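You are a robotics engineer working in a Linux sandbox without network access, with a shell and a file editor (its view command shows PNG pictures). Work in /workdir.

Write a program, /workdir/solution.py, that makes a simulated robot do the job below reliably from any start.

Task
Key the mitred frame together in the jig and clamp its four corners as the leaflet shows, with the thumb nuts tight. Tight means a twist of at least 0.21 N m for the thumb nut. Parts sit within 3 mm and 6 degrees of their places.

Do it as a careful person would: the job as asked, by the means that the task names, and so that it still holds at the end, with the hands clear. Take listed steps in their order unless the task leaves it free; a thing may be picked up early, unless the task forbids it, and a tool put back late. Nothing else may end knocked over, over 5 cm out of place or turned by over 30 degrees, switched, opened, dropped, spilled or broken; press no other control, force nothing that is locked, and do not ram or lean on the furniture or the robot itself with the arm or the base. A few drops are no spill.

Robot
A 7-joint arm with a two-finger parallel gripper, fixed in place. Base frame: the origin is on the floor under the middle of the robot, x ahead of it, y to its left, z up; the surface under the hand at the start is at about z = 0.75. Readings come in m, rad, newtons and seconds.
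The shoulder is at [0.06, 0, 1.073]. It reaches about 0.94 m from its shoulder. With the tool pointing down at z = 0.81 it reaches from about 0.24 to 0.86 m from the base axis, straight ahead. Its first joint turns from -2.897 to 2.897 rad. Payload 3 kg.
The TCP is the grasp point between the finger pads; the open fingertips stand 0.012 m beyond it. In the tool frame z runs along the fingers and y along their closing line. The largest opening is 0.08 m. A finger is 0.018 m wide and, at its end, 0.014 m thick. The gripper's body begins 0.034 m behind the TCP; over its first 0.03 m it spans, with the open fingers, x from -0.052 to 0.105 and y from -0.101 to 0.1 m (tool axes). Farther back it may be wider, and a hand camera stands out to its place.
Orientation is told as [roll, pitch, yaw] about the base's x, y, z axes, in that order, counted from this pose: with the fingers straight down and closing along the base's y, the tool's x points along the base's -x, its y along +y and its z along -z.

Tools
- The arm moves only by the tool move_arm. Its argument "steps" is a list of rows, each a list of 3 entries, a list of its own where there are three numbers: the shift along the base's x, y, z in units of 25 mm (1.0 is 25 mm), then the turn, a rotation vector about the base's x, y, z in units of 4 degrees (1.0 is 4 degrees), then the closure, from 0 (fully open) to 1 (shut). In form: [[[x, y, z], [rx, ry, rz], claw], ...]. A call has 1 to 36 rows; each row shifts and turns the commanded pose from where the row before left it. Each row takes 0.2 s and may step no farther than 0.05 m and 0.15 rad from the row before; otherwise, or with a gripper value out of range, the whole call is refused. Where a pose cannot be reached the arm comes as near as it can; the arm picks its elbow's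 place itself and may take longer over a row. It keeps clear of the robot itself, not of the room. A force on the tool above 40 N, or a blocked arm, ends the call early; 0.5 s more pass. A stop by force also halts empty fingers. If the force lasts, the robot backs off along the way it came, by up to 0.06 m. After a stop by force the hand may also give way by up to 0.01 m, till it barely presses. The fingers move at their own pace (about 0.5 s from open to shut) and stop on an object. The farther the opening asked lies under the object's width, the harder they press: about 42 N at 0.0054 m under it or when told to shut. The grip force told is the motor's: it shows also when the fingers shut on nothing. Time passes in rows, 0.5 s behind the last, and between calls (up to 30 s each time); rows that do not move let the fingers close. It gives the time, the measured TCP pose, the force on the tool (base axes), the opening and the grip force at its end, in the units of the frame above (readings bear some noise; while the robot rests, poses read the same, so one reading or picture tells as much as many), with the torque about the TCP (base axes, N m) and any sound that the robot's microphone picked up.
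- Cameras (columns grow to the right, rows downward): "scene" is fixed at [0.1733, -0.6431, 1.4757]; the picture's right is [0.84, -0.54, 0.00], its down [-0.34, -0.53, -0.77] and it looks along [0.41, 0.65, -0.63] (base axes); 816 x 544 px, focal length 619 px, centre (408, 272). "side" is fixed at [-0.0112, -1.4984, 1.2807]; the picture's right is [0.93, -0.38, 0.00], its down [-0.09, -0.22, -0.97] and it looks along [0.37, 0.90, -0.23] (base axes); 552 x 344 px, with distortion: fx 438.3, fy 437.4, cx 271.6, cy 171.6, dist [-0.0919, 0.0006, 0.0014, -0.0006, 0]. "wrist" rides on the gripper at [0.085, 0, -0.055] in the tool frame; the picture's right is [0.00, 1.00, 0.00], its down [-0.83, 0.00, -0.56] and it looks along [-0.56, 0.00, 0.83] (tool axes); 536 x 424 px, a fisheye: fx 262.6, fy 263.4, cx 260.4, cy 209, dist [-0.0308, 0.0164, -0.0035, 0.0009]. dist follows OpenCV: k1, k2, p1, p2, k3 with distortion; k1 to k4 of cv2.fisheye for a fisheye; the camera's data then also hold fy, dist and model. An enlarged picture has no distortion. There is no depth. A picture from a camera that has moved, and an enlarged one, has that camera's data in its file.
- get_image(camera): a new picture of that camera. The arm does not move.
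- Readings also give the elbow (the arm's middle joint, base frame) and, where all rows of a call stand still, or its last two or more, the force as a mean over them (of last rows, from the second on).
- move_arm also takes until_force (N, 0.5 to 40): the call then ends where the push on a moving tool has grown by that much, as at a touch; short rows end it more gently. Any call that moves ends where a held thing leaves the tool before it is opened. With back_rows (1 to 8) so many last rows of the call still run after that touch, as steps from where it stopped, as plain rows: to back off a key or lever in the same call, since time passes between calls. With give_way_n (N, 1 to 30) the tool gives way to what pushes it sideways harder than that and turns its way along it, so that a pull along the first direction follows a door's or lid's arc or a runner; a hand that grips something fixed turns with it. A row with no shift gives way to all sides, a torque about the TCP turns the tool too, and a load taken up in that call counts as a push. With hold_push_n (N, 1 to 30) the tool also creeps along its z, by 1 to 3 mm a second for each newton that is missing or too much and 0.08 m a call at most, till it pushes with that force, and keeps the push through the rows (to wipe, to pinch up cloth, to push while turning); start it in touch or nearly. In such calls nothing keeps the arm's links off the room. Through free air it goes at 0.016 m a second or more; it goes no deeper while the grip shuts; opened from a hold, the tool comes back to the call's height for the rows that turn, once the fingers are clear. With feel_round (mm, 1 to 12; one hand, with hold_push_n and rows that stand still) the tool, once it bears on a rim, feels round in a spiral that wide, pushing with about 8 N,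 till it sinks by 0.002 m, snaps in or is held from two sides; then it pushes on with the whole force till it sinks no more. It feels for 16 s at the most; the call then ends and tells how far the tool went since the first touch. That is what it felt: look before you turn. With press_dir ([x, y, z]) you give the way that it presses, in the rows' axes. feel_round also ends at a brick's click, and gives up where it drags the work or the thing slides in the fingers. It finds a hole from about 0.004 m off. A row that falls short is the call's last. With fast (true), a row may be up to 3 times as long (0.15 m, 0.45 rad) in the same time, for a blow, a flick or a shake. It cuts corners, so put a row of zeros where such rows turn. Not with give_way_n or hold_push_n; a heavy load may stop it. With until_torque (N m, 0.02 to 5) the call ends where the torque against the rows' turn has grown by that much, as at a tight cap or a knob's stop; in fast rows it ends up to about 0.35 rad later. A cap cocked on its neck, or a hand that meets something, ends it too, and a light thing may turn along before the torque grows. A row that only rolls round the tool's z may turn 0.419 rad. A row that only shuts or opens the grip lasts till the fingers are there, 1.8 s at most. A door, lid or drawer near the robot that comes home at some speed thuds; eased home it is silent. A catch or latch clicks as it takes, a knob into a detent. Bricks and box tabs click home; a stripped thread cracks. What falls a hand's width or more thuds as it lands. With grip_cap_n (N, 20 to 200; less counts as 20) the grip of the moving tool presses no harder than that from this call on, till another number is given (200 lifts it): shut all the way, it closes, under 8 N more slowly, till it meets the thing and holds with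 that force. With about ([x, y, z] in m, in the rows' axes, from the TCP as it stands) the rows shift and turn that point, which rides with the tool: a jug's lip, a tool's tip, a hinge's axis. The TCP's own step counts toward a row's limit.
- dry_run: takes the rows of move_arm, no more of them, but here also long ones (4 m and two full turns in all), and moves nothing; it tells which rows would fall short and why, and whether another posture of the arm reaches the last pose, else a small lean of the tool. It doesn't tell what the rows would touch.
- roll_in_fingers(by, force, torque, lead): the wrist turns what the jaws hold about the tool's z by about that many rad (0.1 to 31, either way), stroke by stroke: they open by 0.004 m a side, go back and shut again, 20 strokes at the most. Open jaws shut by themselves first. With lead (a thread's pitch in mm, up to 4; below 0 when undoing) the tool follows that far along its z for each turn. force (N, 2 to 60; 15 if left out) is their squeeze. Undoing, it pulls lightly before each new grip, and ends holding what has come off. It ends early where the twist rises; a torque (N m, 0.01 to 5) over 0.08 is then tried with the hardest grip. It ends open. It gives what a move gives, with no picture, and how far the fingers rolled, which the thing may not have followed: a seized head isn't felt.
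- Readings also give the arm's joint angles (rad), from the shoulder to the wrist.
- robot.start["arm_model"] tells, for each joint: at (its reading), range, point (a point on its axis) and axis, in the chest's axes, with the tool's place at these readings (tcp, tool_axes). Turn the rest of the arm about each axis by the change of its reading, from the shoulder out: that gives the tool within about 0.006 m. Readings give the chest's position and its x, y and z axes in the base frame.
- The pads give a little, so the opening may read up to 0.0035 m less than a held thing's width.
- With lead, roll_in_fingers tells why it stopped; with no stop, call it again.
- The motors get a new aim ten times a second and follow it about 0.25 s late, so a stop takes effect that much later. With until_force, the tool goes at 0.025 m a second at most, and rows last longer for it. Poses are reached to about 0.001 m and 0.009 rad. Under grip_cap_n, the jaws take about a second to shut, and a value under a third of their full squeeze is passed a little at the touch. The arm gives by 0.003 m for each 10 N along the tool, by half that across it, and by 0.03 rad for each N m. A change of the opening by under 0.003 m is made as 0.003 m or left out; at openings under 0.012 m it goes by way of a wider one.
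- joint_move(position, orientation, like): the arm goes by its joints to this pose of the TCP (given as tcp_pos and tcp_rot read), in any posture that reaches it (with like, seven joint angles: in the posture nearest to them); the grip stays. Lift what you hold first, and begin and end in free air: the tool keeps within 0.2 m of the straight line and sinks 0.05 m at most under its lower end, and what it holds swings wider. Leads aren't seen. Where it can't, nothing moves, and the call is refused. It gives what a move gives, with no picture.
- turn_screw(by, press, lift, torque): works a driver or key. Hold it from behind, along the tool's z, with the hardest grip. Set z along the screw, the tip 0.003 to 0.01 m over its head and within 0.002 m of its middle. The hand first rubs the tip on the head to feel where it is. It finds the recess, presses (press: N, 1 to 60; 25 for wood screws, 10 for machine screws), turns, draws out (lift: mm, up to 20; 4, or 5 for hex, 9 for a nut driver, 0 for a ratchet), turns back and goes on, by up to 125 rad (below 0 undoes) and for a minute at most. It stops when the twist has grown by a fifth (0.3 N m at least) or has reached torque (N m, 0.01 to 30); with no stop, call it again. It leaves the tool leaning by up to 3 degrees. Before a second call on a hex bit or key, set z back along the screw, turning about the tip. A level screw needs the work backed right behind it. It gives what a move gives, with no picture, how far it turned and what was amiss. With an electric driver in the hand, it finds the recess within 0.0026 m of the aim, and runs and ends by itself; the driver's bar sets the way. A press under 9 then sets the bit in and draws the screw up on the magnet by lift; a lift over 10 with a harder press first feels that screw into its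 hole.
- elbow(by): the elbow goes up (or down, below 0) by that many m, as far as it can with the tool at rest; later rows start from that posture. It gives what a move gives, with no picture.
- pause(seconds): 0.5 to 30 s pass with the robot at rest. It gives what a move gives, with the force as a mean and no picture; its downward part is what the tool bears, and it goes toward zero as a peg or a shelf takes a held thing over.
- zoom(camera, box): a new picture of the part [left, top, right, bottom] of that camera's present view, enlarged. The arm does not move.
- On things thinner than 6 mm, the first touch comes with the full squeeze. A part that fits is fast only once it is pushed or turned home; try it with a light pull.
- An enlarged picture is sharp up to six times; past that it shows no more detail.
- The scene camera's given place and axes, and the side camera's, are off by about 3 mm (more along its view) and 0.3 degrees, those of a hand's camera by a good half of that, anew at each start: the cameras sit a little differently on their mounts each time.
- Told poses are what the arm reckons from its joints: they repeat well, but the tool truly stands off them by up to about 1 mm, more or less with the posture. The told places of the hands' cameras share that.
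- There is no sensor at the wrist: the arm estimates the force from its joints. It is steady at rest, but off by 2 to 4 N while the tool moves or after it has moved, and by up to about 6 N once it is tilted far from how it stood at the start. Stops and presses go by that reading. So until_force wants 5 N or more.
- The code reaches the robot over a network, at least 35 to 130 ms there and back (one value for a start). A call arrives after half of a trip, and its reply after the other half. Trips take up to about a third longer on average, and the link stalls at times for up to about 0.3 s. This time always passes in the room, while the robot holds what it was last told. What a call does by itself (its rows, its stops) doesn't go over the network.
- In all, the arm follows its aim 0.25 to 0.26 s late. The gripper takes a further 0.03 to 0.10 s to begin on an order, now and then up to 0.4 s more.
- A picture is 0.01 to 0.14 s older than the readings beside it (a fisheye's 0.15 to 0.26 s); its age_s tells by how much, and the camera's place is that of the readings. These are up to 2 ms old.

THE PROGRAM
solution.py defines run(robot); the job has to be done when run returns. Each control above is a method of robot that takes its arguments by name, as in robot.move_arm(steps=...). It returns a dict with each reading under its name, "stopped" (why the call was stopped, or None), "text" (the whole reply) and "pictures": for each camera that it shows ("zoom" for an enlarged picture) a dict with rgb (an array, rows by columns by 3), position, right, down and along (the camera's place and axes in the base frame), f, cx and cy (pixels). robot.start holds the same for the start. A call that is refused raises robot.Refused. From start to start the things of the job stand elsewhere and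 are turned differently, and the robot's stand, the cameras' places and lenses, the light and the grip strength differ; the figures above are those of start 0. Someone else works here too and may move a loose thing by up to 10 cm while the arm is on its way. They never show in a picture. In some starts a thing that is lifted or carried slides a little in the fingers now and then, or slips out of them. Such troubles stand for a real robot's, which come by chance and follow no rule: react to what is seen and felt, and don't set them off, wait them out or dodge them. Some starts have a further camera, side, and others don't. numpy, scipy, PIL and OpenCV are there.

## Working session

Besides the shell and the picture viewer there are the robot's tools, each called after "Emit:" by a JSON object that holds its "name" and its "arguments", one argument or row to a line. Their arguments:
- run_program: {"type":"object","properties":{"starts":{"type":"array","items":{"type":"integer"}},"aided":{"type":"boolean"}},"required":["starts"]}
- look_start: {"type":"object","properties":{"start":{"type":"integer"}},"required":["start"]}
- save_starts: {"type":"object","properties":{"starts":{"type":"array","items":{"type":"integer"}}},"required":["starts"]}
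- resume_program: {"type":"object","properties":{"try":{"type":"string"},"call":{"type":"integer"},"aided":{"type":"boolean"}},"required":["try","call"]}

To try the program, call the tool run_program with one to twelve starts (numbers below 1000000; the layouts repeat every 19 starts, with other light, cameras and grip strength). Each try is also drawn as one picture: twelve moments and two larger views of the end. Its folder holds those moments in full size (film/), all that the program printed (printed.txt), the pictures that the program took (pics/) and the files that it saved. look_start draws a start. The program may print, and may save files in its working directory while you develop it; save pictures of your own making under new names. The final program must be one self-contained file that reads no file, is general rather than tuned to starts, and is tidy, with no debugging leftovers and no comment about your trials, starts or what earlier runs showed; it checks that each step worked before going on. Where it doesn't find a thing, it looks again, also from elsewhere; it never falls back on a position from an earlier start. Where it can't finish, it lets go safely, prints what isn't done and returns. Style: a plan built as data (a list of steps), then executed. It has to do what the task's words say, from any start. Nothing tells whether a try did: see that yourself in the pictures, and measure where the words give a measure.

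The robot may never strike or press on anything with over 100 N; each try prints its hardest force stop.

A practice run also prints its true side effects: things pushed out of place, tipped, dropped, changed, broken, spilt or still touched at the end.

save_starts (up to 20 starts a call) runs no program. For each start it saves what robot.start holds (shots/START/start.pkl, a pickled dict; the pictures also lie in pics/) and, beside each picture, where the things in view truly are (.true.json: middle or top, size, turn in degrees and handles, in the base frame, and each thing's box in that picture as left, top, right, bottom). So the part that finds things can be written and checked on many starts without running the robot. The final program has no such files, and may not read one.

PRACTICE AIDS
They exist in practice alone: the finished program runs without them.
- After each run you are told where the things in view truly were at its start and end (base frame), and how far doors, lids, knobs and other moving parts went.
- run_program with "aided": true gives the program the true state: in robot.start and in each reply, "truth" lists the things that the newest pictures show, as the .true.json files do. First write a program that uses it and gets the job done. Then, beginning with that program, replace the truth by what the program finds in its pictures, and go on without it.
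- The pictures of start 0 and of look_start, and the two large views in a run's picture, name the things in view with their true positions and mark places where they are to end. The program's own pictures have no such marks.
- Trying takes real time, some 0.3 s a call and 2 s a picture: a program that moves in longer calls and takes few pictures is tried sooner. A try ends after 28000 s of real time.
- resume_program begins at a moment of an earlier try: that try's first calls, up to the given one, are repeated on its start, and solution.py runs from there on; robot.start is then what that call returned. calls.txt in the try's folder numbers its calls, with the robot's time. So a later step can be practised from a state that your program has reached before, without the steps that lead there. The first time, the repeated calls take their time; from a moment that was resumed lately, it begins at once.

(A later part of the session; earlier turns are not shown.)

Emit:
{"name": "run_program", "arguments": {
  "starts": [8,10]
}}

```text
start 8: the program ran to its end; ended at 2195 s after 1193 calls; force stops 0; side effects: none; picture: runs/022_start8/film.png
truly, at the start (base frame, m): long mitred moulding middle [0.645, 0.273, 0.759], turned -177.0 degrees; short mitred moulding middle [0.757, 0.405, 0.759], turned 0.0 degrees; long mitred moulding middle [0.707, 0.344, 0.759], turned -1.0 degrees; short mitred moulding middle [0.489, 0.452, 0.759], turned -147.0 degrees; butterfly key middle [0.712, -0.397, 0.764], turned 0.0 degrees; corner hold-down middle [0.508, -0.22, 0.765], turned 95.0 degrees; butterfly key middle [0.879, -0.293, 0.764], turned -71.0 degrees; corner hold-down middle [0.432, -0.074, 0.765], turned 140.0 degrees; butterfly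 key middle [0.91, -0.248, 0.764], turned -74.0 degrees; corner hold-down middle [0.403, -0.207, 0.765], turned 75.0 degrees; butterfly key middle [0.573, -0.194, 0.764], turned 170.0 degrees; corner hold-down middle [0.665, -0.305, 0.765], turned -20.0 degrees; thumb nut middle [0.579, -0.429, 0.759], turned 154.0 degrees; thumb nut middle [0.757, -0.266, 0.759], turned 154.0 degrees; thumb nut middle [0.709, -0.2, 0.759], turned 137.0 degrees; thumb nut middle [0.762, -0.367, 0.759], turned -119.0 degrees
truly, at the end (base frame, m): long mitred moulding middle [0.737, 0.05, 0.777], turned 90.0 degrees; short mitred moulding middle [0.665, -0.052, 0.777], turned 0.0 degrees; long mitred moulding middle [0.593, 0.051, 0.777], turned -90.0 degrees; short mitred moulding middle [0.665, 0.152, 0.777], turned -180.0 degrees; butterfly key middle [0.738, 0.152, 0.782], turned 135.0 degrees; corner hold-down middle [0.566, -0.079, 0.783], turned 45.0 degrees; butterfly key middle [0.593, -0.051, 0.782], turned 135.0 degrees; corner hold-down middle [0.764, 0.179, 0.783], turned -135.0 degrees; butterfly key middle [0.737, -0.052, 0.782], turned -135.0 degrees; corner hold-down middle [0.566, 0.179, 0.783], turned -45.0 degrees; butterfly key middle [0.593, 0.152, 0.782], turned 44.0 degrees; corner hold-down middle [0.765, -0.079, 0.783], turned 135.0 degrees; thumb nut middle [0.605, -0.192, 0.764], turned -161.0 degrees; thumb nut middle [0.771, -0.086, 0.814], turned 168.0 degrees; thumb nut middle [0.771, 0.186, 0.814], turned 10.0 degrees; thumb nut middle [0.559, 0.186, 0.814], turned -165.0 degrees
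fit the far long moulding: the long moulding is not where it was
fit the far long moulding: the long moulding slipped out of the fingers
fit the far left butterfly key: the butterfly key slipped out of the fingers
fit the far right butterfly key: the butterfly key slipped out of the fingers
fit the near left butterfly key: the fingers met something on the way down to the butterfly key
fit the near left hold-down: the hold-down slipped out of the fingers
fit the near right hold-down: the hold-down slipped out of the fingers
screw on the far left thumb nut: the thumb nut slipped out of the fingers
screw on the far right thumb nut: the thumb nut slipped out of the fingers
screw on the near left thumb nut: the thumb nut is not where it was
screw on the near right thumb nut: no thumb nut can be gripped
screw on the near right thumb nut: no thumb nut can be gripped
screw on the near right thumb nut: no thumb nut can be gripped
screw on the near right thumb nut: no thumb nut can be gripped
screw on the near right thumb nut: no thumb nut can be gripped
screw on the near right thumb nut: no thumb nut can be gripped
screw on the near right thumb nut: no thumb nut can be gripped
screw on the near right thumb nut: no thumb nut can be gripped
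screw on the near right thumb nut: no thumb nut can be gripped
screw on the near right thumb nut: no thumb nut can be gripped
Not done: screw on the near right thumb nut

start 10: the program ran to its end; ended at 139 s after 85 calls; force stops 0; side effects: none; picture: runs/022_start10/film.png
truly, at the start (base frame, m): long mitred moulding middle [0.665, 0.278, 0.759], turned -175.0 degrees; short mitred moulding middle [0.678, 0.422, 0.759], turned 7.0 degrees; long mitred moulding middle [0.665, 0.343, 0.759], turned 0.0 degrees; short mitred moulding middle [0.767, 0.488, 0.759], turned -1.0 degrees; butterfly key middle [0.837, -0.161, 0.764], turned -121.0 degrees; corner hold-down middle [0.581, -0.207, 0.765], turned 131.0 degrees; butterfly key middle [0.466, 0.042, 0.764], turned 68.0 degrees; corner hold-down middle [0.401, -0.201, 0.765], turned -169.0 degrees; butterfly key middle [0.824, -0.27, 0.764], turned -56.0 degrees; corner hold-down middle [0.81, -0.405, 0.765], turned 152.0 degrees; butterfly key middle [0.738, -0.219, 0.764], turned -31.0 degrees; corner hold-down middle [0.651, -0.374, 0.765], turned -141.0 degrees; thumb nut middle [0.446, -0.401, 0.759], turned -35.0 degrees; thumb nut middle [0.409, -0.052, 0.759], turned 147.0 degrees; thumb nut middle [0.655, -0.227, 0.759], turned 84.0 degrees; thumb nut middle [0.682, -0.297, 0.759], turned -113.0 degrees
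truly, at the end (base frame, m): long mitred moulding middle [0.645, 0.296, 0.759], turned 177.0 degrees; short mitred moulding middle [0.678, 0.422, 0.759], turned 7.0 degrees; long mitred moulding middle [0.665, 0.343, 0.759], turned 0.0 degrees; short mitred moulding middle [0.767, 0.488, 0.759], turned -1.0 degrees; butterfly key middle [0.837, -0.161, 0.764], turned -121.0 degrees; corner hold-down middle [0.581, -0.207, 0.765], turned 131.0 degrees; butterfly key middle [0.466, 0.042, 0.764], turned 68.0 degrees; corner hold-down middle [0.401, -0.201, 0.765], turned -169.0 degrees; butterfly key middle [0.824, -0.27, 0.764], turned -56.0 degrees; corner hold-down middle [0.81, -0.405, 0.765], turned 152.0 degrees; butterfly key middle [0.738, -0.219, 0.764], turned -31.0 degrees; corner hold-down middle [0.651, -0.374, 0.765], turned -141.0 degrees; thumb nut middle [0.446, -0.401, 0.759], turned -35.0 degrees; thumb nut middle [0.409, -0.052, 0.759], turned 147.0 degrees; thumb nut middle [0.655, -0.227, 0.759], turned 84.0 degrees; thumb nut middle [0.682, -0.297, 0.759], turned -113.0 degrees
fit the far long moulding: the long moulding slipped out of the fingers
fit the far long moulding: no long moulding can be gripped
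fit the far long moulding: no long moulding can be gripped
fit the far long moulding: no long moulding can be gripped
fit the far long moulding: no long moulding can be gripped
fit the far long moulding: no long moulding can be gripped
fit the far long moulding: no long moulding can be gripped
fit the far long moulding: no long moulding can be gripped
fit the far long moulding: no long moulding can be gripped
fit the far long moulding: no long moulding can be gripped
Not done: fit the far long moulding
```

```bash
cd /workdir; dev/lg 022_start10 50 930 190 "sight\|miss\|held\|checkpoint\|^[a-z]\|can be gripped" | head -20; echo; dev/lg 022_start8 50 4800 130 "sight\|miss\|held\|checkpoint\|^[a-z]\|standing\|free\|stroke\|twist\|pin\|check\|lowered\|slid?\|centre\|can be gripped\|slipped\|pulled" | sed 's/ askew.*//' | awk '{k=$2$3$4; if (k!=p) print; p=k}' | head -150
```

```text
  60.9 pin long moulding 0.923 [0.36 0.04 0.00|0.0 0.0 0.2]
  67.4 picked long moulding [0.6635,0.2786,0.759] up [0.,0.,1.] lean [0.,-0.,0.] askew [0,0,0] reach 0.120 w 35.500 36.000 open 48.000 err [0.377,0.2761,0.4282] [-0.9, -0.1, 0.8] 39.600
  73.1 DROPPED long moulding lean 0.000 jig axes [0.0077,0.1945,0.0747]
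  73.1 SETBACK fit the far long moulding the long moulding slipped out of the fingers
  96.0   standing [(0.89)]
  96.0 make out long moulding 0.886 [0.6438,0.2961,0.7599] up [-0.0006,0.0123,0.9999]
 133.5 unwound [-0.63,0.02,0.9,2.13,-0.02,0.99,-1.4] [-0.29,0.02,0.55,2.14,-0.01,0.99,-1.41]

  56.2 gone long moulding [0.6469,0.2724,0.7589] 0.076 1.619 0.163
  56.2 SETBACK fit the far long moulding the long moulding is not where it was
  78.8 picked long moulding [0.7212,0.2718,0.7589] up [0.,0.,1.] lean [0.,-0.,0.]
  85.6 DROPPED long moulding lean 0.000 jig axes [0.0164,-0.0316,0.0541]
 118.0 oddities [((0.672), (0.023), 'orange', 25), ((0.65), (0.019), 'orange', 20), ((0.649), (0.035), 'orange', 24), ((0.646), (0
 132.7 make out long moulding 0.791 [0.6391,0.0272,0.7838] up [-0.0015,-0.0062,1.]
 164.4 picked long moulding [0.6394,0.0273,0.7838] up [-0.0015,-0.0062,1.] lean [0.,-0.,0.]
 170.3 put down long moulding [0.4,0.1094,0.75] up [0.,0.,1.] lean [-0.0022,-0.0012,0.] 0.352
 185.1 unwound [-0.98,0.03,1.16,2.13,-0.03,1.,0.69] [-0.47,0.02,0.65,2.13,-0.01,1.,0.68]
 194.6 make out long moulding 0.857 [0.3999,0.1092,0.7596] up [0.0014,0.0343,0.9994]
 206.3 picked long moulding [0.3993,0.1097,0.7589] up [0.,0.,1.] lean [0.,-0.,0.]
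 257.5 picked short moulding [0.4893,0.4512,0.7589] up [0.,0.,1.] lean [0.,-0.,0.]
 304.9 picked butterfly key [0.5742,-0.1949,0.7643] up [0.,0.,1.] lean [0.,-0.,0.]
 311.1 DROPPED butterfly key lean 3.873 jig axes [-0.1426,-0.1112,0.086]
 340.6 oddities [((0.491), (-0.033), 'dark', 12), ((0.49), (-0.049), 'dark', 16), ((0.506), (-0.183), 'dark', 12), ((0.412), (-0.1
 356.1 make out butterfly key 0.300 [0.4547,-0.0604,0.7694] up [0.998,0.0609,-0.0158]
 377.7 unwound [0.85,0.02,-1.07,2.15,0.01,0.98,0.62] [0.59,0.01,-0.81,2.15,0.01,0.98,0.63]
 386.6 make out butterfly key 0.400 [0.536,-0.2021,0.7409] up [-0.9825,-0.1038,0.1546]
 473.1 oddities [((0.497), (-0.042), 'dark', 14), ((0.49), (-0.039), 'dark', 15), ((0.49), (-0.052), 'dark', 17), ((0.504), (-0.05
 490.0 make out butterfly key 0.355 [0.5327,-0.2056,0.7466] up [0.912,0.3462,0.2199]
 562.6 picked butterfly key [0.7132,-0.3977,0.7643] up [0.,0.,1.] lean [0.,-0.,0.]
 601.4 put down butterfly key [0.61,-0.1906,0.75] up [0.,0.,1.] lean [0.2627,0.4464,-0.] -1.099
 623.3 make out butterfly key 0.811 [0.6105,-0.1893,0.7647] up [0.0168,0.0045,0.9998]
 643.1 picked butterfly key [0.6111,-0.1892,0.7643] up [0.,0.,1.] lean [0.,-0.,0.]
 649.0 DROPPED butterfly key lean -23.503 jig axes [-0.0389,-0.1691,0.0659]
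 657.9 unwound [1.03,0.02,-1.11,2.14,0.02,0.99,-0.1] [0.71,0.01,-0.8,2.14,0.01,0.99,-0.09]
 679.5 unwound [0.72,0.04,-1.11,2.13,0.04,1.,-0.42] [0.17,0.02,-0.56,2.13,0.01,0.99,-0.4]
 687.8 oddities [((0.625), (-0.147), 'dark', 17), ((0.619), (-0.148), 'dark', 18), ((0.617), (-0.153), 'dark', 18), ((0.63), (-0.1
 703.3 make out butterfly key 0.733 [0.6255,-0.1537,0.7587] up [-0.0133,0.9996,0.0268]
 726.1 picked butterfly key [0.9104,-0.2492,0.7643] up [0.,0.,1.] lean [-0.0563,-0.6137,0.]
 732.4 put down butterfly key [0.64,-0.2206,0.75] up [0.,0.,1.] lean [-0.3087,-0.5448,0.] -1.309
 750.9 unwound [1.29,0.22,-1.54,2.13,0.27,1.02,0.44] [0.02,0.01,-0.23,2.14,0.01,1.,0.63]
 759.8 make out butterfly key 0.757 [0.6435,-0.2217,0.7648] up [0.0018,-0.0024,1.]
 777.3 picked butterfly key [0.644,-0.2222,0.7643] up [0.,0.,1.] lean [0.,-0.,0.]
 804.0 met [0.75,-0.06,9.78]
 805.6 SETBACK fit the near left butterfly key the fingers met something on the way down to the butterfly key
 819.9 picked butterfly key [0.4924,-0.0421,0.7581] up [0.028,0.9996,-0.0038] lean [0.1528,-0.3138,0.]
 827.8 put down butterfly key [0.4282,0.0541,0.7528] up [-0.0029,0.3491,0.9371] lean [-0.8202,-0.298,0.] 0.487
 837.6 unwound [1.59,0.66,-1.65,2.09,0.72,1.21,-1.33] [0.27,0.01,-0.13,2.14,0.,0.99,-0.83]
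 853.1 make out butterfly key 0.882 [0.4287,0.0556,0.7647] up [-0.0091,-0.0023,1.]
 870.1 picked butterfly key [0.4284,0.0556,0.7643] up [0.,0.,1.] lean [0.,-0.,0.]
 919.5 put down butterfly key [0.608,-0.2029,0.7588] up [-0.1618,0.8516,0.4987] lean [0.5171,-0.0825,0.] -0.417
 937.0 make out butterfly key 0.850 [0.6149,-0.1864,0.7583] up [-0.0217,0.9997,-0.009]
 957.6 picked butterfly key [0.6148,-0.186,0.7583] up [-0.0217,0.9997,-0.009] lean [-0.5978,0.1255,0.]
 965.0 put down butterfly key [0.6154,-0.1936,0.7536] up [-0.0089,0.4324,0.9016] lean [0.2619,0.4534,-0.] -0.786
 987.1 make out butterfly key 0.703 [0.6038,-0.1858,0.7579] up [-0.066,0.9978,-0.0018]
1010.6 picked butterfly key [0.6045,-0.1855,0.7579] up [-0.066,0.9978,-0.0018] lean [-0.2087,-0.3832,0.]
1017.8 put down butterfly key [0.5832,-0.1925,0.7521] up [-0.0023,0.2589,0.9659] lean [0.4366,0.7556,-0.] -0.787
1035.0 make out butterfly key 0.885 [0.5826,-0.1939,0.7647] up [0.008,0.0009,1.]
1048.8 picked butterfly key [0.5826,-0.1937,0.7643] up [0.,0.,1.] lean [0.,-0.,0.]
1084.3 picked hold-down [0.4317,-0.0758,0.7649] up [0.,0.,1.] lean [0.,-0.,0.]
1111.3 picked hold-down [0.6658,-0.3057,0.7649] up [0.,0.,1.] lean [0.,-0.,0.]
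1136.7 picked hold-down [0.5079,-0.2209,0.7649] up [0.,0.,1.] lean [0.,-0.,0.]
1142.2 DROPPED hold-down lean -11.581 jig axes [-0.1182,-0.2035,0.0753]
1172.3 oddities [((0.552), (-0.113), 'red', 13), ((0.54), (-0.154), 'red', 25), ((0.541), (-0.155), 'red', 20), ((0.548), (-0.157)
1187.7 make out hold-down 0.912 [0.5366,-0.1422,0.7776] up [0.431,-0.0013,0.9023]
1206.5 picked hold-down [0.4039,-0.2073,0.7649] up [0.,0.,1.] lean [0.,-0.,0.]
1242.8 picked hold-down [0.5367,-0.1424,0.7776] up [0.431,-0.0013,0.9023] lean [0.,-0.,0.]
1248.5 put down hold-down [0.5483,-0.2303,0.75] up [0.,0.,1.] lean [-0.4326,0.0784,0.] 0.173
1268.2 make out hold-down 0.915 [0.5498,-0.221,0.7656] up [0.0039,0.0022,1.]
1279.5 picked hold-down [0.5496,-0.2204,0.7649] up [0.,0.,1.] lean [0.,-0.,0.]
1285.7 DROPPED hold-down lean 35.901 jig axes [-0.0881,-0.1974,0.0987]
1317.5 make out hold-down 0.899 [0.5773,-0.2962,0.7653] up [-0.001,-0.0027,-1.]
1347.3 picked hold-down [0.5776,-0.2964,0.7653] up [-0.001,-0.0027,-1.] lean [-0.5102,0.1178,0.]
1354.7 put down hold-down [0.5701,-0.292,0.7975] up [-0.911,-0.4095,-0.0485] lean [0.8191,-0.6664,0.] -0.069
1371.0 make out hold-down 0.749 [0.5991,-0.2971,0.7821] up [-1.,-0.0056,0.0049]
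1405.0 picked hold-down [0.5992,-0.2967,0.7821] up [-1.,-0.0056,0.0049] lean [-0.7246,0.4863,0.]
1412.3 put down hold-down [0.6079,-0.2926,0.7555] up [-0.1684,-0.001,0.9857] lean [0.516,-0.089,0.] 0.445
1432.1 make out hold-down 0.785 [0.6114,-0.2763,0.7653] up [-0.0008,0.0063,1.]
1450.2 picked hold-down [0.6114,-0.276,0.7649] up [0.,0.,1.] lean [0.,-0.,0.]
1479.2 picked thumb nut [0.7585,-0.266,0.7594] up [0.,0.,1.] lean [0.,-0.,0.]
1485.1 DROPPED thumb nut lean 0.000 jig axes [0.0602,-0.2087,0.0563]
1503.6 make out thumb nut 0.899 [0.6968,-0.1605,0.7599] up [0.0026,0.0034,1.]
1514.4 picked thumb nut [0.709,-0.2004,0.7594] up [0.,0.,1.] lean [0.,-0.,0.]
1556.1 DROPPED thumb nut lean 12.406 jig axes [0.0637,-0.0476,0.0642]
1583.4 oddities [((0.661), (-0.005), 'dark', 13), ((0.651), (-0.002), 'dark', 14), ((0.652), (0.002), 'dark', 14), ((0.658), (0.00
1599.3 make out thumb nut 0.780 [0.6484,-0.0032,0.7841] up [-0.0017,-0.0024,-1.]
1616.5 unwound [-1.23,0.02,1.23,2.15,-0.02,0.99,-1.43] [-0.96,0.01,0.96,2.15,-0.01,0.99,-1.43]
1627.4 picked thumb nut [0.6483,-0.0039,0.7841] up [-0.0017,-0.0024,-1.] lean [0.4773,0.2153,-0.]
1638.0 put down thumb nut [0.6126,-0.1996,0.7689] up [0.9803,0.1095,-0.1643] lean [0.8651,0.1882,-0.] -1.243
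1654.2 make out thumb nut 0.218 [0.6058,-0.1913,0.7607] up [-0.1476,-0.1165,0.9822]
1686.0 oddities [((0.605), (-0.187), 'dark', 14), ((0.61), (-0.18), 'dark', 14), ((0.617), (-0.191), 'dark', 8), ((0.597), (-0.195
1691.9 unwound [-0.62,0.05,1.11,2.12,-0.06,1.,0.52] [0.05,0.03,0.43,2.12,-0.01,0.99,0.48]
1706.6 make out thumb nut 0.206 [0.6062,-0.1916,0.7615] up [0.2219,-0.1196,0.9677]
1750.1 picked thumb nut [0.6974,-0.1609,0.7594] up [0.,0.,1.] lean [0.,-0.,0.]
1779.3 gone thumb nut [0.6967,-0.1604,0.7594] 0.000 1.414 0.151
1779.3 SETBACK screw on the near left thumb nut the thumb nut is not where it was
1806.2 oddities [((0.611), (-0.181), 'dark', 14), ((0.606), (-0.187), 'dark', 13), ((0.617), (-0.189), 'dark', 10), ((0.609), (-0.
1822.3 make out thumb nut 0.246 [0.604,-0.193,0.761] up [-0.5674,-0.1623,0.8073]
1929.5 unwound [-1.32,-0.45,1.55,2.11,0.51,1.09,-0.62] [0.2,0.01,0.15,2.14,-0.01,0.99,-0.25]
1932.8 oddities [((0.61), (-0.195), 'dark', 11), ((0.617), (-0.189), 'dark', 8), ((0.617), (-0.183), 'dark', 6), ((0.615), (-0.147
1949.5 make out thumb nut 0.292 [0.6057,-0.1938,0.7634] up [-0.7689,0.4496,0.4546]
2051.5 oddities [((0.611), (-0.183), 'dark', 13), ((0.609), (-0.178), 'dark', 12), ((0.603), (-0.187), 'dark', 14), ((0.603), (-0.
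2067.6 make out thumb nut 0.284 [0.7915,-0.0566,0.7905] up [-0.7618,0.6056,0.2299]
2104.4 unwound [-0.92,0.03,1.15,2.14,-0.03,0.99,-1.4] [-0.61,0.02,0.84,2.14,-0.02,0.99,-1.41]
2121.2 make out thumb nut 0.505 [0.8116,-0.0192,0.765] up [-0.8931,0.4424,0.0811]
2138.5 picked thumb nut [0.7633,-0.368,0.7594] up [0.,0.,1.] lean [0.,-0.,0.]
```

```bash
cd /workdir && wc -l src/* && cat dev/build.py && cat dev/conf.json && ls runs | tail -20
```

```text
  203 src/a_geom.py
  173 src/b_parts.py
  385 src/c_vision.py
  167 src/d_arm.py
  295 src/e_bench.py
  183 src/f_grips.py
  413 src/g_worker.py
   39 src/h_plan.py
 1858 total
import sys,glob,os,re
src=''.join(open(f).read() for f in sorted(glob.glob('/workdir/src/[a-z]_*.py')))
hooks=open('/workdir/dev/hooks.py').read()
devsrc=''.join(l for l in src.splitlines(True) if not l.rstrip().endswith('#final'))
open('/workdir/dev/sol.py','w').write(devsrc+hooks)
if len(sys.argv)>1:
    out=devsrc+hooks
    if sys.argv[1]=='dev': pass
    elif sys.argv[1].endswith('.pkl'): out+=f"\nDEV['resume']={os.path.abspath(sys.argv[1])!r}\n"
    else: out+=open(f'/workdir/dev/tail_{sys.argv[1]}.py').read()
else:
    out=''.join(l.replace('  #final','') for l in src.splitlines(True) if not l.rstrip().endswith('#dev'))
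open('/workdir/solution.py','w').write(out)
{"drop_p":{"long moulding":0.4,"short moulding":0.4,"butterfly key":0.5,"hold-down":0.5,"thumb nut":0.8},"skip_run":true,"limit":2400}
013_start17
013_start2
013_start5
014_start0
015_start0
016_start0
017_start0
018_start1
018_start17
018_start2
018_start3
018_start5
018_start7
019_start3
019_start7
020_start3
020_start7
021_start3
022_start10
022_start8
```

```bash
cd /workdir && cat src/a_geom.py src/b_parts.py
```

```text
import itertools
from dataclasses import dataclass
from functools import cached_property
from typing import Callable

import cv2
import numpy as np
from scipy import ndimage
from scipy.spatial import cKDTree
from scipy.spatial.transform import Rotation

MM = 1e-3
DEG = np.pi / 180
UP = np.array([0.0, 0.0, 1.0])


# --------------------------------------------------------------------------- poses

def turn(vector):
    """The rotation matrix of a rotation vector."""
    return cv2.Rodrigues(np.asarray(vector, float))[0]


def turn_between(a, b):
    """The rotation vector, in base axes, that takes pose a to pose b."""
    return Rotation.from_matrix(b[:3, :3] @ a[:3, :3].T).as_rotvec()


def turn_onto(a, b):
    """The least rotation vector that takes one unit vector to another."""
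    axis = np.cross(a, b)
    return axis / max(np.linalg.norm(axis), 1e-9) * np.arccos(np.clip(a @ b, -1, 1))


def frame(place=(0, 0, 0), axes=None):
    pose = np.eye(4)
    pose[:3, 3] = place
    if axes is not None:
        pose[:3, :3] = axes
    return pose


def flat(x, y, z, yaw=0.0):
    return frame((x, y, z), turn((0, 0, yaw)))


def inverse(pose):
    return frame(-pose[:3, :3].T @ pose[:3, 3], pose[:3, :3].T)


def carry(pose, points):
    return np.asarray(points) @ pose[:3, :3].T + pose[:3, 3]


def shifted(pose, by):
    return frame(pose[:3, 3] + by, pose[:3, :3])


def raised(pose, by):
    return shifted(pose, UP * by)


def yaw_of(pose):
    return np.arctan2(pose[1, 0], pose[0, 0])


def wrap(angle, period=2 * np.pi):
    return (angle + period / 2) % period - period / 2


def unit(vectors):
    return vectors / np.linalg.norm(vectors, axis=-1, keepdims=True)


def grid(*axes):
    return np.stack(np.meshgrid(*axes, indexing="ij"), -1).reshape(-1, len(axes))


def span(half, step):
    count = int(round(half / step))
    return np.arange(-count, count + 1) * step


# --------------------------------------------------------------------------- shapes

@dataclass
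class Prism:
    """An upright prism over a polygon. A bore has edges but hides nothing."""
    outline: np.ndarray
    low: float
    high: float
    smooth: bool = False
    bore: bool = False

    def __post_init__(self):
        outline = np.asarray(self.outline, float)
        x, y = outline.T
        anticlockwise = x @ np.roll(y, -1) > y @ np.roll(x, -1)
        self.outline = outline if anticlockwise != self.bore else outline[::-1]
        self.sides = np.roll(self.outline, -1, 0) - self.outline

    def crossings(self, starts, ways):
        """Where each ray of the plane crosses each side (in units of its way), or NaN."""
        sx, sy = self.sides.T
        wx, wy = self.outline[:, 0] - starts[:, :1], self.outline[:, 1] - starts[:, 1:2]
        below = ways[:, :1] * sy - ways[:, 1:2] * sx + 1e-18
        along, on_side = (wx * sy - wy * sx) / below, (wx * ways[:, 1:2] - wy * ways[:, :1]) / below
        return np.where((on_side >= 0) & (on_side < 1) & (along > 0), along, np.nan)

    def holds(self, points):
        hits = self.crossings(points[:, :2], np.tile([0.8, 0.61], (len(points), 1)))
        return (np.isfinite(hits).sum(1) % 2 == 1) & (points[:, 2] > self.low) & (points[:, 2] < self.high)

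    def hides(self, points, eye):
        ways = eye - points
        ends = (np.array([self.low + 2e-5, self.high - 2e-5]) - points[:, 2:]) / (ways[:, 2:] + 1e-12)
        first, last = ends.min(1).clip(0, 1), ends.max(1).clip(0, 1)
        hits = self.crossings(points[:, :2] + ways[:, :2] * first[:, None], ways[:, :2] * (last - first)[:, None])
        return (last > first) & ((hits < 1).any(1) | (np.isfinite(hits).sum(1) % 2 == 1))

    def edges(self, step):
        """Rows of: point, direction, the normals of the two faces there, and whether it is a sharp edge."""
        normals = np.c_[unit(self.sides)[:, ::-1] * [1, -1], np.zeros(len(self.sides))]
        rows = []
        for i, (corner, side) in enumerate(zip(self.outline, self.sides)):
            count = max(1, int(np.linalg.norm(side) / step))
            for share in (np.arange(count) + 0.5) / count:
                for z, cap in ((self.low, -UP), (self.high, UP)):
                    rows.append([*(corner + side * share), z, *unit(side), 0, *normals[i], *cap, 1])
            count = 0 if self.bore else int((self.high - self.low) / step)
            for share in (np.arange(count) + 0.5) / max(count, 1):
                z = self.low + (self.high - self.low) * share
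                rows.append([*corner, z, *UP, *normals[i], *normals[i - 1], not self.smooth])
        return np.array(rows)


class Shape:
    """A rigid body made of prisms, with points strewn along its edges, which are rounded a little."""

    def __init__(self, prisms, step=2 * MM, rounding=0.0):
        self.rounding = rounding
        self.solids = [prism for prism in prisms if not prism.bore]
        rows = []
        for prism in prisms:
            edges = prism.edges(step)
            beyond = edges[:, :3] + (edges[:, 9:12] - edges[:, 6:9]) * 0.1 * MM
            flush = self.holds(beyond) & (edges[:, 5] == 0)
            rows.append(edges[~flush])
        self.points, self.directions, self.face_a, self.face_b, sharp = np.split(np.vstack(rows), [3, 6, 9, 12], 1)
        self.sharp = sharp[:, 0] > 0
        self.corners = np.array([(*corner, z) for prism in self.solids
                                 for corner in prism.outline for z in (prism.low, prism.high)])
        self.extents = np.c_[self.corners.min(0), self.corners.max(0)]
        self.middle = self.extents.mean(1)
        self.radius = np.linalg.norm(self.corners - self.middle, axis=1).max()

    @cached_property
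    def bulk(self):
        """Points along its edges and all through it."""
        inside = grid(*(np.linspace(low + 1e-4, high - 1e-4, int((high - low) / (8 * MM)) + 2)
                        for low, high in self.extents))
        return np.vstack([self.points, inside[self.holds(inside)]])

    def holds(self, points):
        return np.any([prism.holds(points) for prism in self.solids], 0)

    def hides(self, points, eye):
        """Which of the points it hides from the eye."""
        ways = unit(eye - points)
        near = np.linalg.norm(np.cross(self.middle - points, ways), axis=1) < self.radius
        if near.any():
            starts = points[near] + ways[near] * 0.5 * MM
            near[near] = np.any([prism.hides(starts, eye) for prism in self.solids], 0)
        return near

    def seen_from(self, eye):
        """The edge points that show from there, their directions, and which of them are on the outline."""
        to_eye = unit(eye - self.points)
        a, b = (to_eye * self.face_a).sum(1), (to_eye * self.face_b).sum(1)
        outline = (a > 0) != (b > 0)
        chosen = outline | ((np.minimum(a, b) > 0.12) & self.sharp)
        chosen[chosen] = ~self.hides(self.points[chosen], eye)
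        face_a, face_b = self.face_a[chosen], self.face_b[chosen]
        to_axis = -(face_a + face_b) / (1 + (face_a * face_b).sum(1, keepdims=True))
        grazed = unit(face_a * abs(b[chosen, None]) + face_b * abs(a[chosen, None]))
        points = self.points[chosen] + (to_axis + grazed) * self.rounding
        return points, self.directions[chosen], outline[chosen]


def box(x, y, z):
    return Prism([(x[0], y[0]), (x[1], y[0]), (x[1], y[1]), (x[0], y[1])], *z)


def ring(radius, at=(0, 0), count=24):
    angles = np.arange(count) * 2 * np.pi / count
    return at + np.c_[np.cos(angles), np.sin(angles)] * np.reshape(radius, (-1, 1))


def mirrored(half, axis):
    """A closed outline from one half of it and that half's mirror image."""
    half = np.array(half, float)
    other = half[::-1] * np.where(np.arange(2) == axis, -1, 1)
    return np.vstack([half, other[abs(other[:, axis]) > 1e-9]])


# --------------------------------------------------------------------------- the things of the job

TABLE = 0.75
PLATE = 18 * MM                      # the jig's thickness
FENCE = 5.4 * MM                     # how high its pad and its corner fences stand
FRAME = np.array([90, 120]) * MM     # half the frame's outer size
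WIDTH, THICK = 36 * MM, 18 * MM      # the moulding's section
STUD = np.array([105.6, 135.6]) * MM
STUD_TOP = 41 * MM
HOLD_DOWN_TOP = 30 * MM
CORNERS = [np.array(signs) for signs in ((1, 1), (1, -1), (-1, 1), (-1, -1))]


def moulding(half_length):
    """Lies along x with its long side towards -y; each mitre has half of a key's slot."""
    along, inward = np.array([-1, 1]) / 2 ** 0.5, np.array([-1, -1]) / 2 ** 0.5
    middle = np.array([half_length - WIDTH / 2, 0])
    slot = [middle + (along * a + inward * b) * MM for a, b in ((-4.55, 0), (-8.7, 12.4), (8.7, 12.4), (4.55, 0))]
    half = [(half_length, -WIDTH / 2), *slot, (half_length - WIDTH, WIDTH / 2)]
    return Shape([Prism(mirrored(half, 0), 0, THICK)], rounding=0.27 * MM)


def butterfly_key():
    half = np.array([(0, 4), (12, 8), (12, -8), (0, -4)]) * MM
    return Shape([Prism(mirrored(half, 0), 0, 28.75 * MM)], step=MM, rounding=0.65 * MM)


def hold_down():
    """Its bore is at the origin and its notch opens towards +x."""
    layers = (((32.5, 20), (12.5, 0), 0, 7.3), ((41.6, 20), (21.6, 0), 7.3, 18), ((41.6, 20), (37, 15.4), 18, 30))
    prisms = [Prism(mirrored([(-22, 20), tip, notch], 1) * MM, low * MM, high * MM) for tip, notch, low, high in layers]
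    return Shape(prisms + [Prism(ring(4.7 * MM), 0, HOLD_DOWN_TOP, bore=True)], rounding=0.2 * MM)


def thumb_nut():
    lobes = 14.7 * MM + 1.4 * MM * np.cos(np.arange(72) * np.pi / 6)
    return Shape([Prism(ring(lobes, count=72), 6.3 * MM, 19 * MM, smooth=True),
                  Prism(ring(10 * MM), 0, 6.3 * MM, smooth=True),
                  Prism(ring(4.4 * MM), 0, 19 * MM, bore=True)], step=1.5 * MM)


def jig_prisms():
    """The pad and the corner fences, on the plate's top."""
    legs = [(0, 0), (0, -22.3), (5.4, -22.3), (5.4, 5.4), (-22.3, 5.4), (-22.3, 0)]
    fence = (FRAME + 0.5 * MM) + np.array(legs) * MM
    x, y = FRAME - WIDTH - 0.5 * MM
    return [box((-x, x), (-y, y), (0, FENCE))] + [Prism(fence * signs, 0, FENCE) for signs in CORNERS]


JIG = Shape(jig_prisms())
JIG_PLATE = Shape([box((-0.145, 0.145), (-0.175, 0.175), (-PLATE, 0))], step=8 * MM)
STUDS = Shape([Prism(ring(4.3 * MM, STUD * signs, 12), 0, STUD_TOP, smooth=True) for signs in CORNERS])
LEAFLET = Shape([box((0, 2 * MM), (-0.21, 0.21), (0, 0.3))], step=6 * MM)
LEAFLET_LEAN = frame(axes=turn((0, 30 * DEG, 0)))
LEAFLET_FOOT = TABLE + 3.5 * MM


@dataclass(eq=False)
class Kind:
    name: str
    count: int
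    shape: Shape
    colour: str
    period: float       # turned by this much about its upright axis, it is the same
    closing: float      # the bearing, in its own axes, of the line along which it is gripped
    width: float        # its size along that line
    grip_at: tuple      # the TCP's place in its own axes
    slides: tuple       # other grips, as shifts along the tool's x

    @property
    def two_sided(self):
        """Whether it is the same upside down."""
        return len(self.shape.solids) == 1

    @property
    def core(self):
        """How deep in its patch of colour its middle lies at the least."""
        return np.ptp(self.shape.extents[:2], axis=1).min() - 26 * MM


LONG = Kind("long moulding", 2, moulding(FRAME[1]), "orange", 360 * DEG, 90 * DEG, WIDTH,
            (0, 0, 20 * MM), (15, 0, 30, -15, 45, -30, -45))
SHORT = Kind("short moulding", 2, moulding(FRAME[0]), "orange", 360 * DEG, 90 * DEG, WIDTH,
             (0, 0, 20 * MM), (0, 15, -15, 30, -30))
KEY = Kind("butterfly key", 4, butterfly_key(), "dark", 180 * DEG, 0, 24 * MM, (0, 0, 31.5 * MM), (0,))
HOLD_DOWN = Kind("hold-down", 4, hold_down(), "red", 360 * DEG, 90 * DEG, 40 * MM,
                 (4 * MM, 0, 27 * MM), (0, 8, -8))
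NUT = Kind("thumb nut", 4, thumb_nut(), "dark", 60 * DEG, 90 * DEG, 28 * MM, (0, 0, 17 * MM), (0,))
KINDS = (LONG, SHORT, KEY, HOLD_DOWN, NUT)


@dataclass(eq=False)
class Part:
    kind: Kind
    pose: np.ndarray
    support: float = 0.0    # how much of its outline the last picture confirmed
    tried: tuple = ()       # where in its own axes grips on it have failed
    doubtful: bool = False  # it looks upright from one side, but it may have tumbled

    @property
    def body(self):
        return self.kind.shape, self.pose

    @property
    def middle(self):
        return carry(self.pose, self.kind.shape.middle)

    @property
    def bulk(self):
        return carry(self.pose, self.kind.shape.bulk)


# --------------------------------------------------------------------------- the hand

FINGERS_DOWN = np.diag([-1.0, 1.0, -1.0])
FULL_OPENING = 0.08
FINGERTIP = 12 * MM
MOUNT = frame((0.085, 0, -0.055), turn((0, -np.arctan2(0.085, 0.125), 0)) @ turn((0, 0, np.pi / 2)))
PALM = np.array([((-24, 24), (-101, 101), (-62, -34)), ((-33, 33), (-104, 104), (-105, -62)),
                 ((-53, -24), (-25, 25), (-100, -40)), ((73, 112), (-15, 15), (-88, -46)),
                 ((33, 80), (-7, 7), (-110, -62)), ((-50, 50), (-95, 95), (-160, -105))]) * MM
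FOREARM = np.array([((-150, 50), (-90, 90), (-52, 50))]) * MM    # from the wrist, with x away from the shoulder


def finger_boxes(opening):
    """The fingers' extents (x, y, z) in tool axes: first the two tips, then their two shanks."""
    return [np.array([(-wide, wide), sorted(side * (opening / MM / 2 + np.array(thick))), long]) * MM
            for wide, thick, long in ((9, (0, 14), (-9, 12)), (10.5, (5, 26), (-36, -9))) for side in (1, -1)]


def hand_shape(opening):
    """What the hand hides from its own camera."""
    grown = np.array([-1, 1]) * 1.2 * MM
    fingers = [box(*(extents + grown)) for extents in finger_boxes(opening)]
    return Shape(fingers + [box((-0.021, 0.021), (-0.105, 0.105), (-0.06, -0.0355))], step=1)


def hand_boxes(opening):
    return np.array([*PALM, *finger_boxes(opening)])


# --------------------------------------------------------------------------- where the parts go

@dataclass(eq=False)
class Slot:
    name: str
    kind: Kind
    place: np.ndarray   # the part's pose in the jig's axes
    rim: float          # how far above its place the part can first strike something
    play: float         # how well it has to be lined up
    short: float = 2 * MM   # how far above its place it may stop when it is let down


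def make_slots():
    """All slots, in the leaflet's order."""
    x, y = FRAME - WIDTH / 2
    eased = frame((0, -0.2 * MM, 0))
    slots = [Slot("far long moulding", LONG, flat(x, 0, 0, 90 * DEG) @ eased, FENCE, 0.5 * MM),
             Slot("near long moulding", LONG, flat(-x, 0, 0, -90 * DEG) @ eased, FENCE, 0.5 * MM),
             Slot("left short moulding", SHORT, flat(0, y, 0, 180 * DEG) @ eased, THICK, 0.5 * MM),
             Slot("right short moulding", SHORT, flat(0, -y, 0, 0) @ eased, THICK, 0.5 * MM)]
    for kind, at, z, yaw, rim, play in ((KEY, np.array([x, y]), 0, 90 * DEG, THICK, 0.35 * MM),
                                        (HOLD_DOWN, STUD + 0.4 * MM, 0, 180 * DEG, STUD_TOP, 0.4 * MM),
                                        (NUT, STUD, HOLD_DOWN_TOP, 0, STUD_TOP - HOLD_DOWN_TOP, 0.4 * MM)):
        for signs, corner in zip(CORNERS, ("far left", "far right", "near left", "near right")):
            place = flat(*at * signs, z, np.arctan2(signs[1], signs[0]) + yaw)
            slots.append(Slot(f"{corner} {kind.name}", kind, place, rim, play, (9 if kind is NUT else 2) * MM))
    return slots


SLOTS = make_slots()
```

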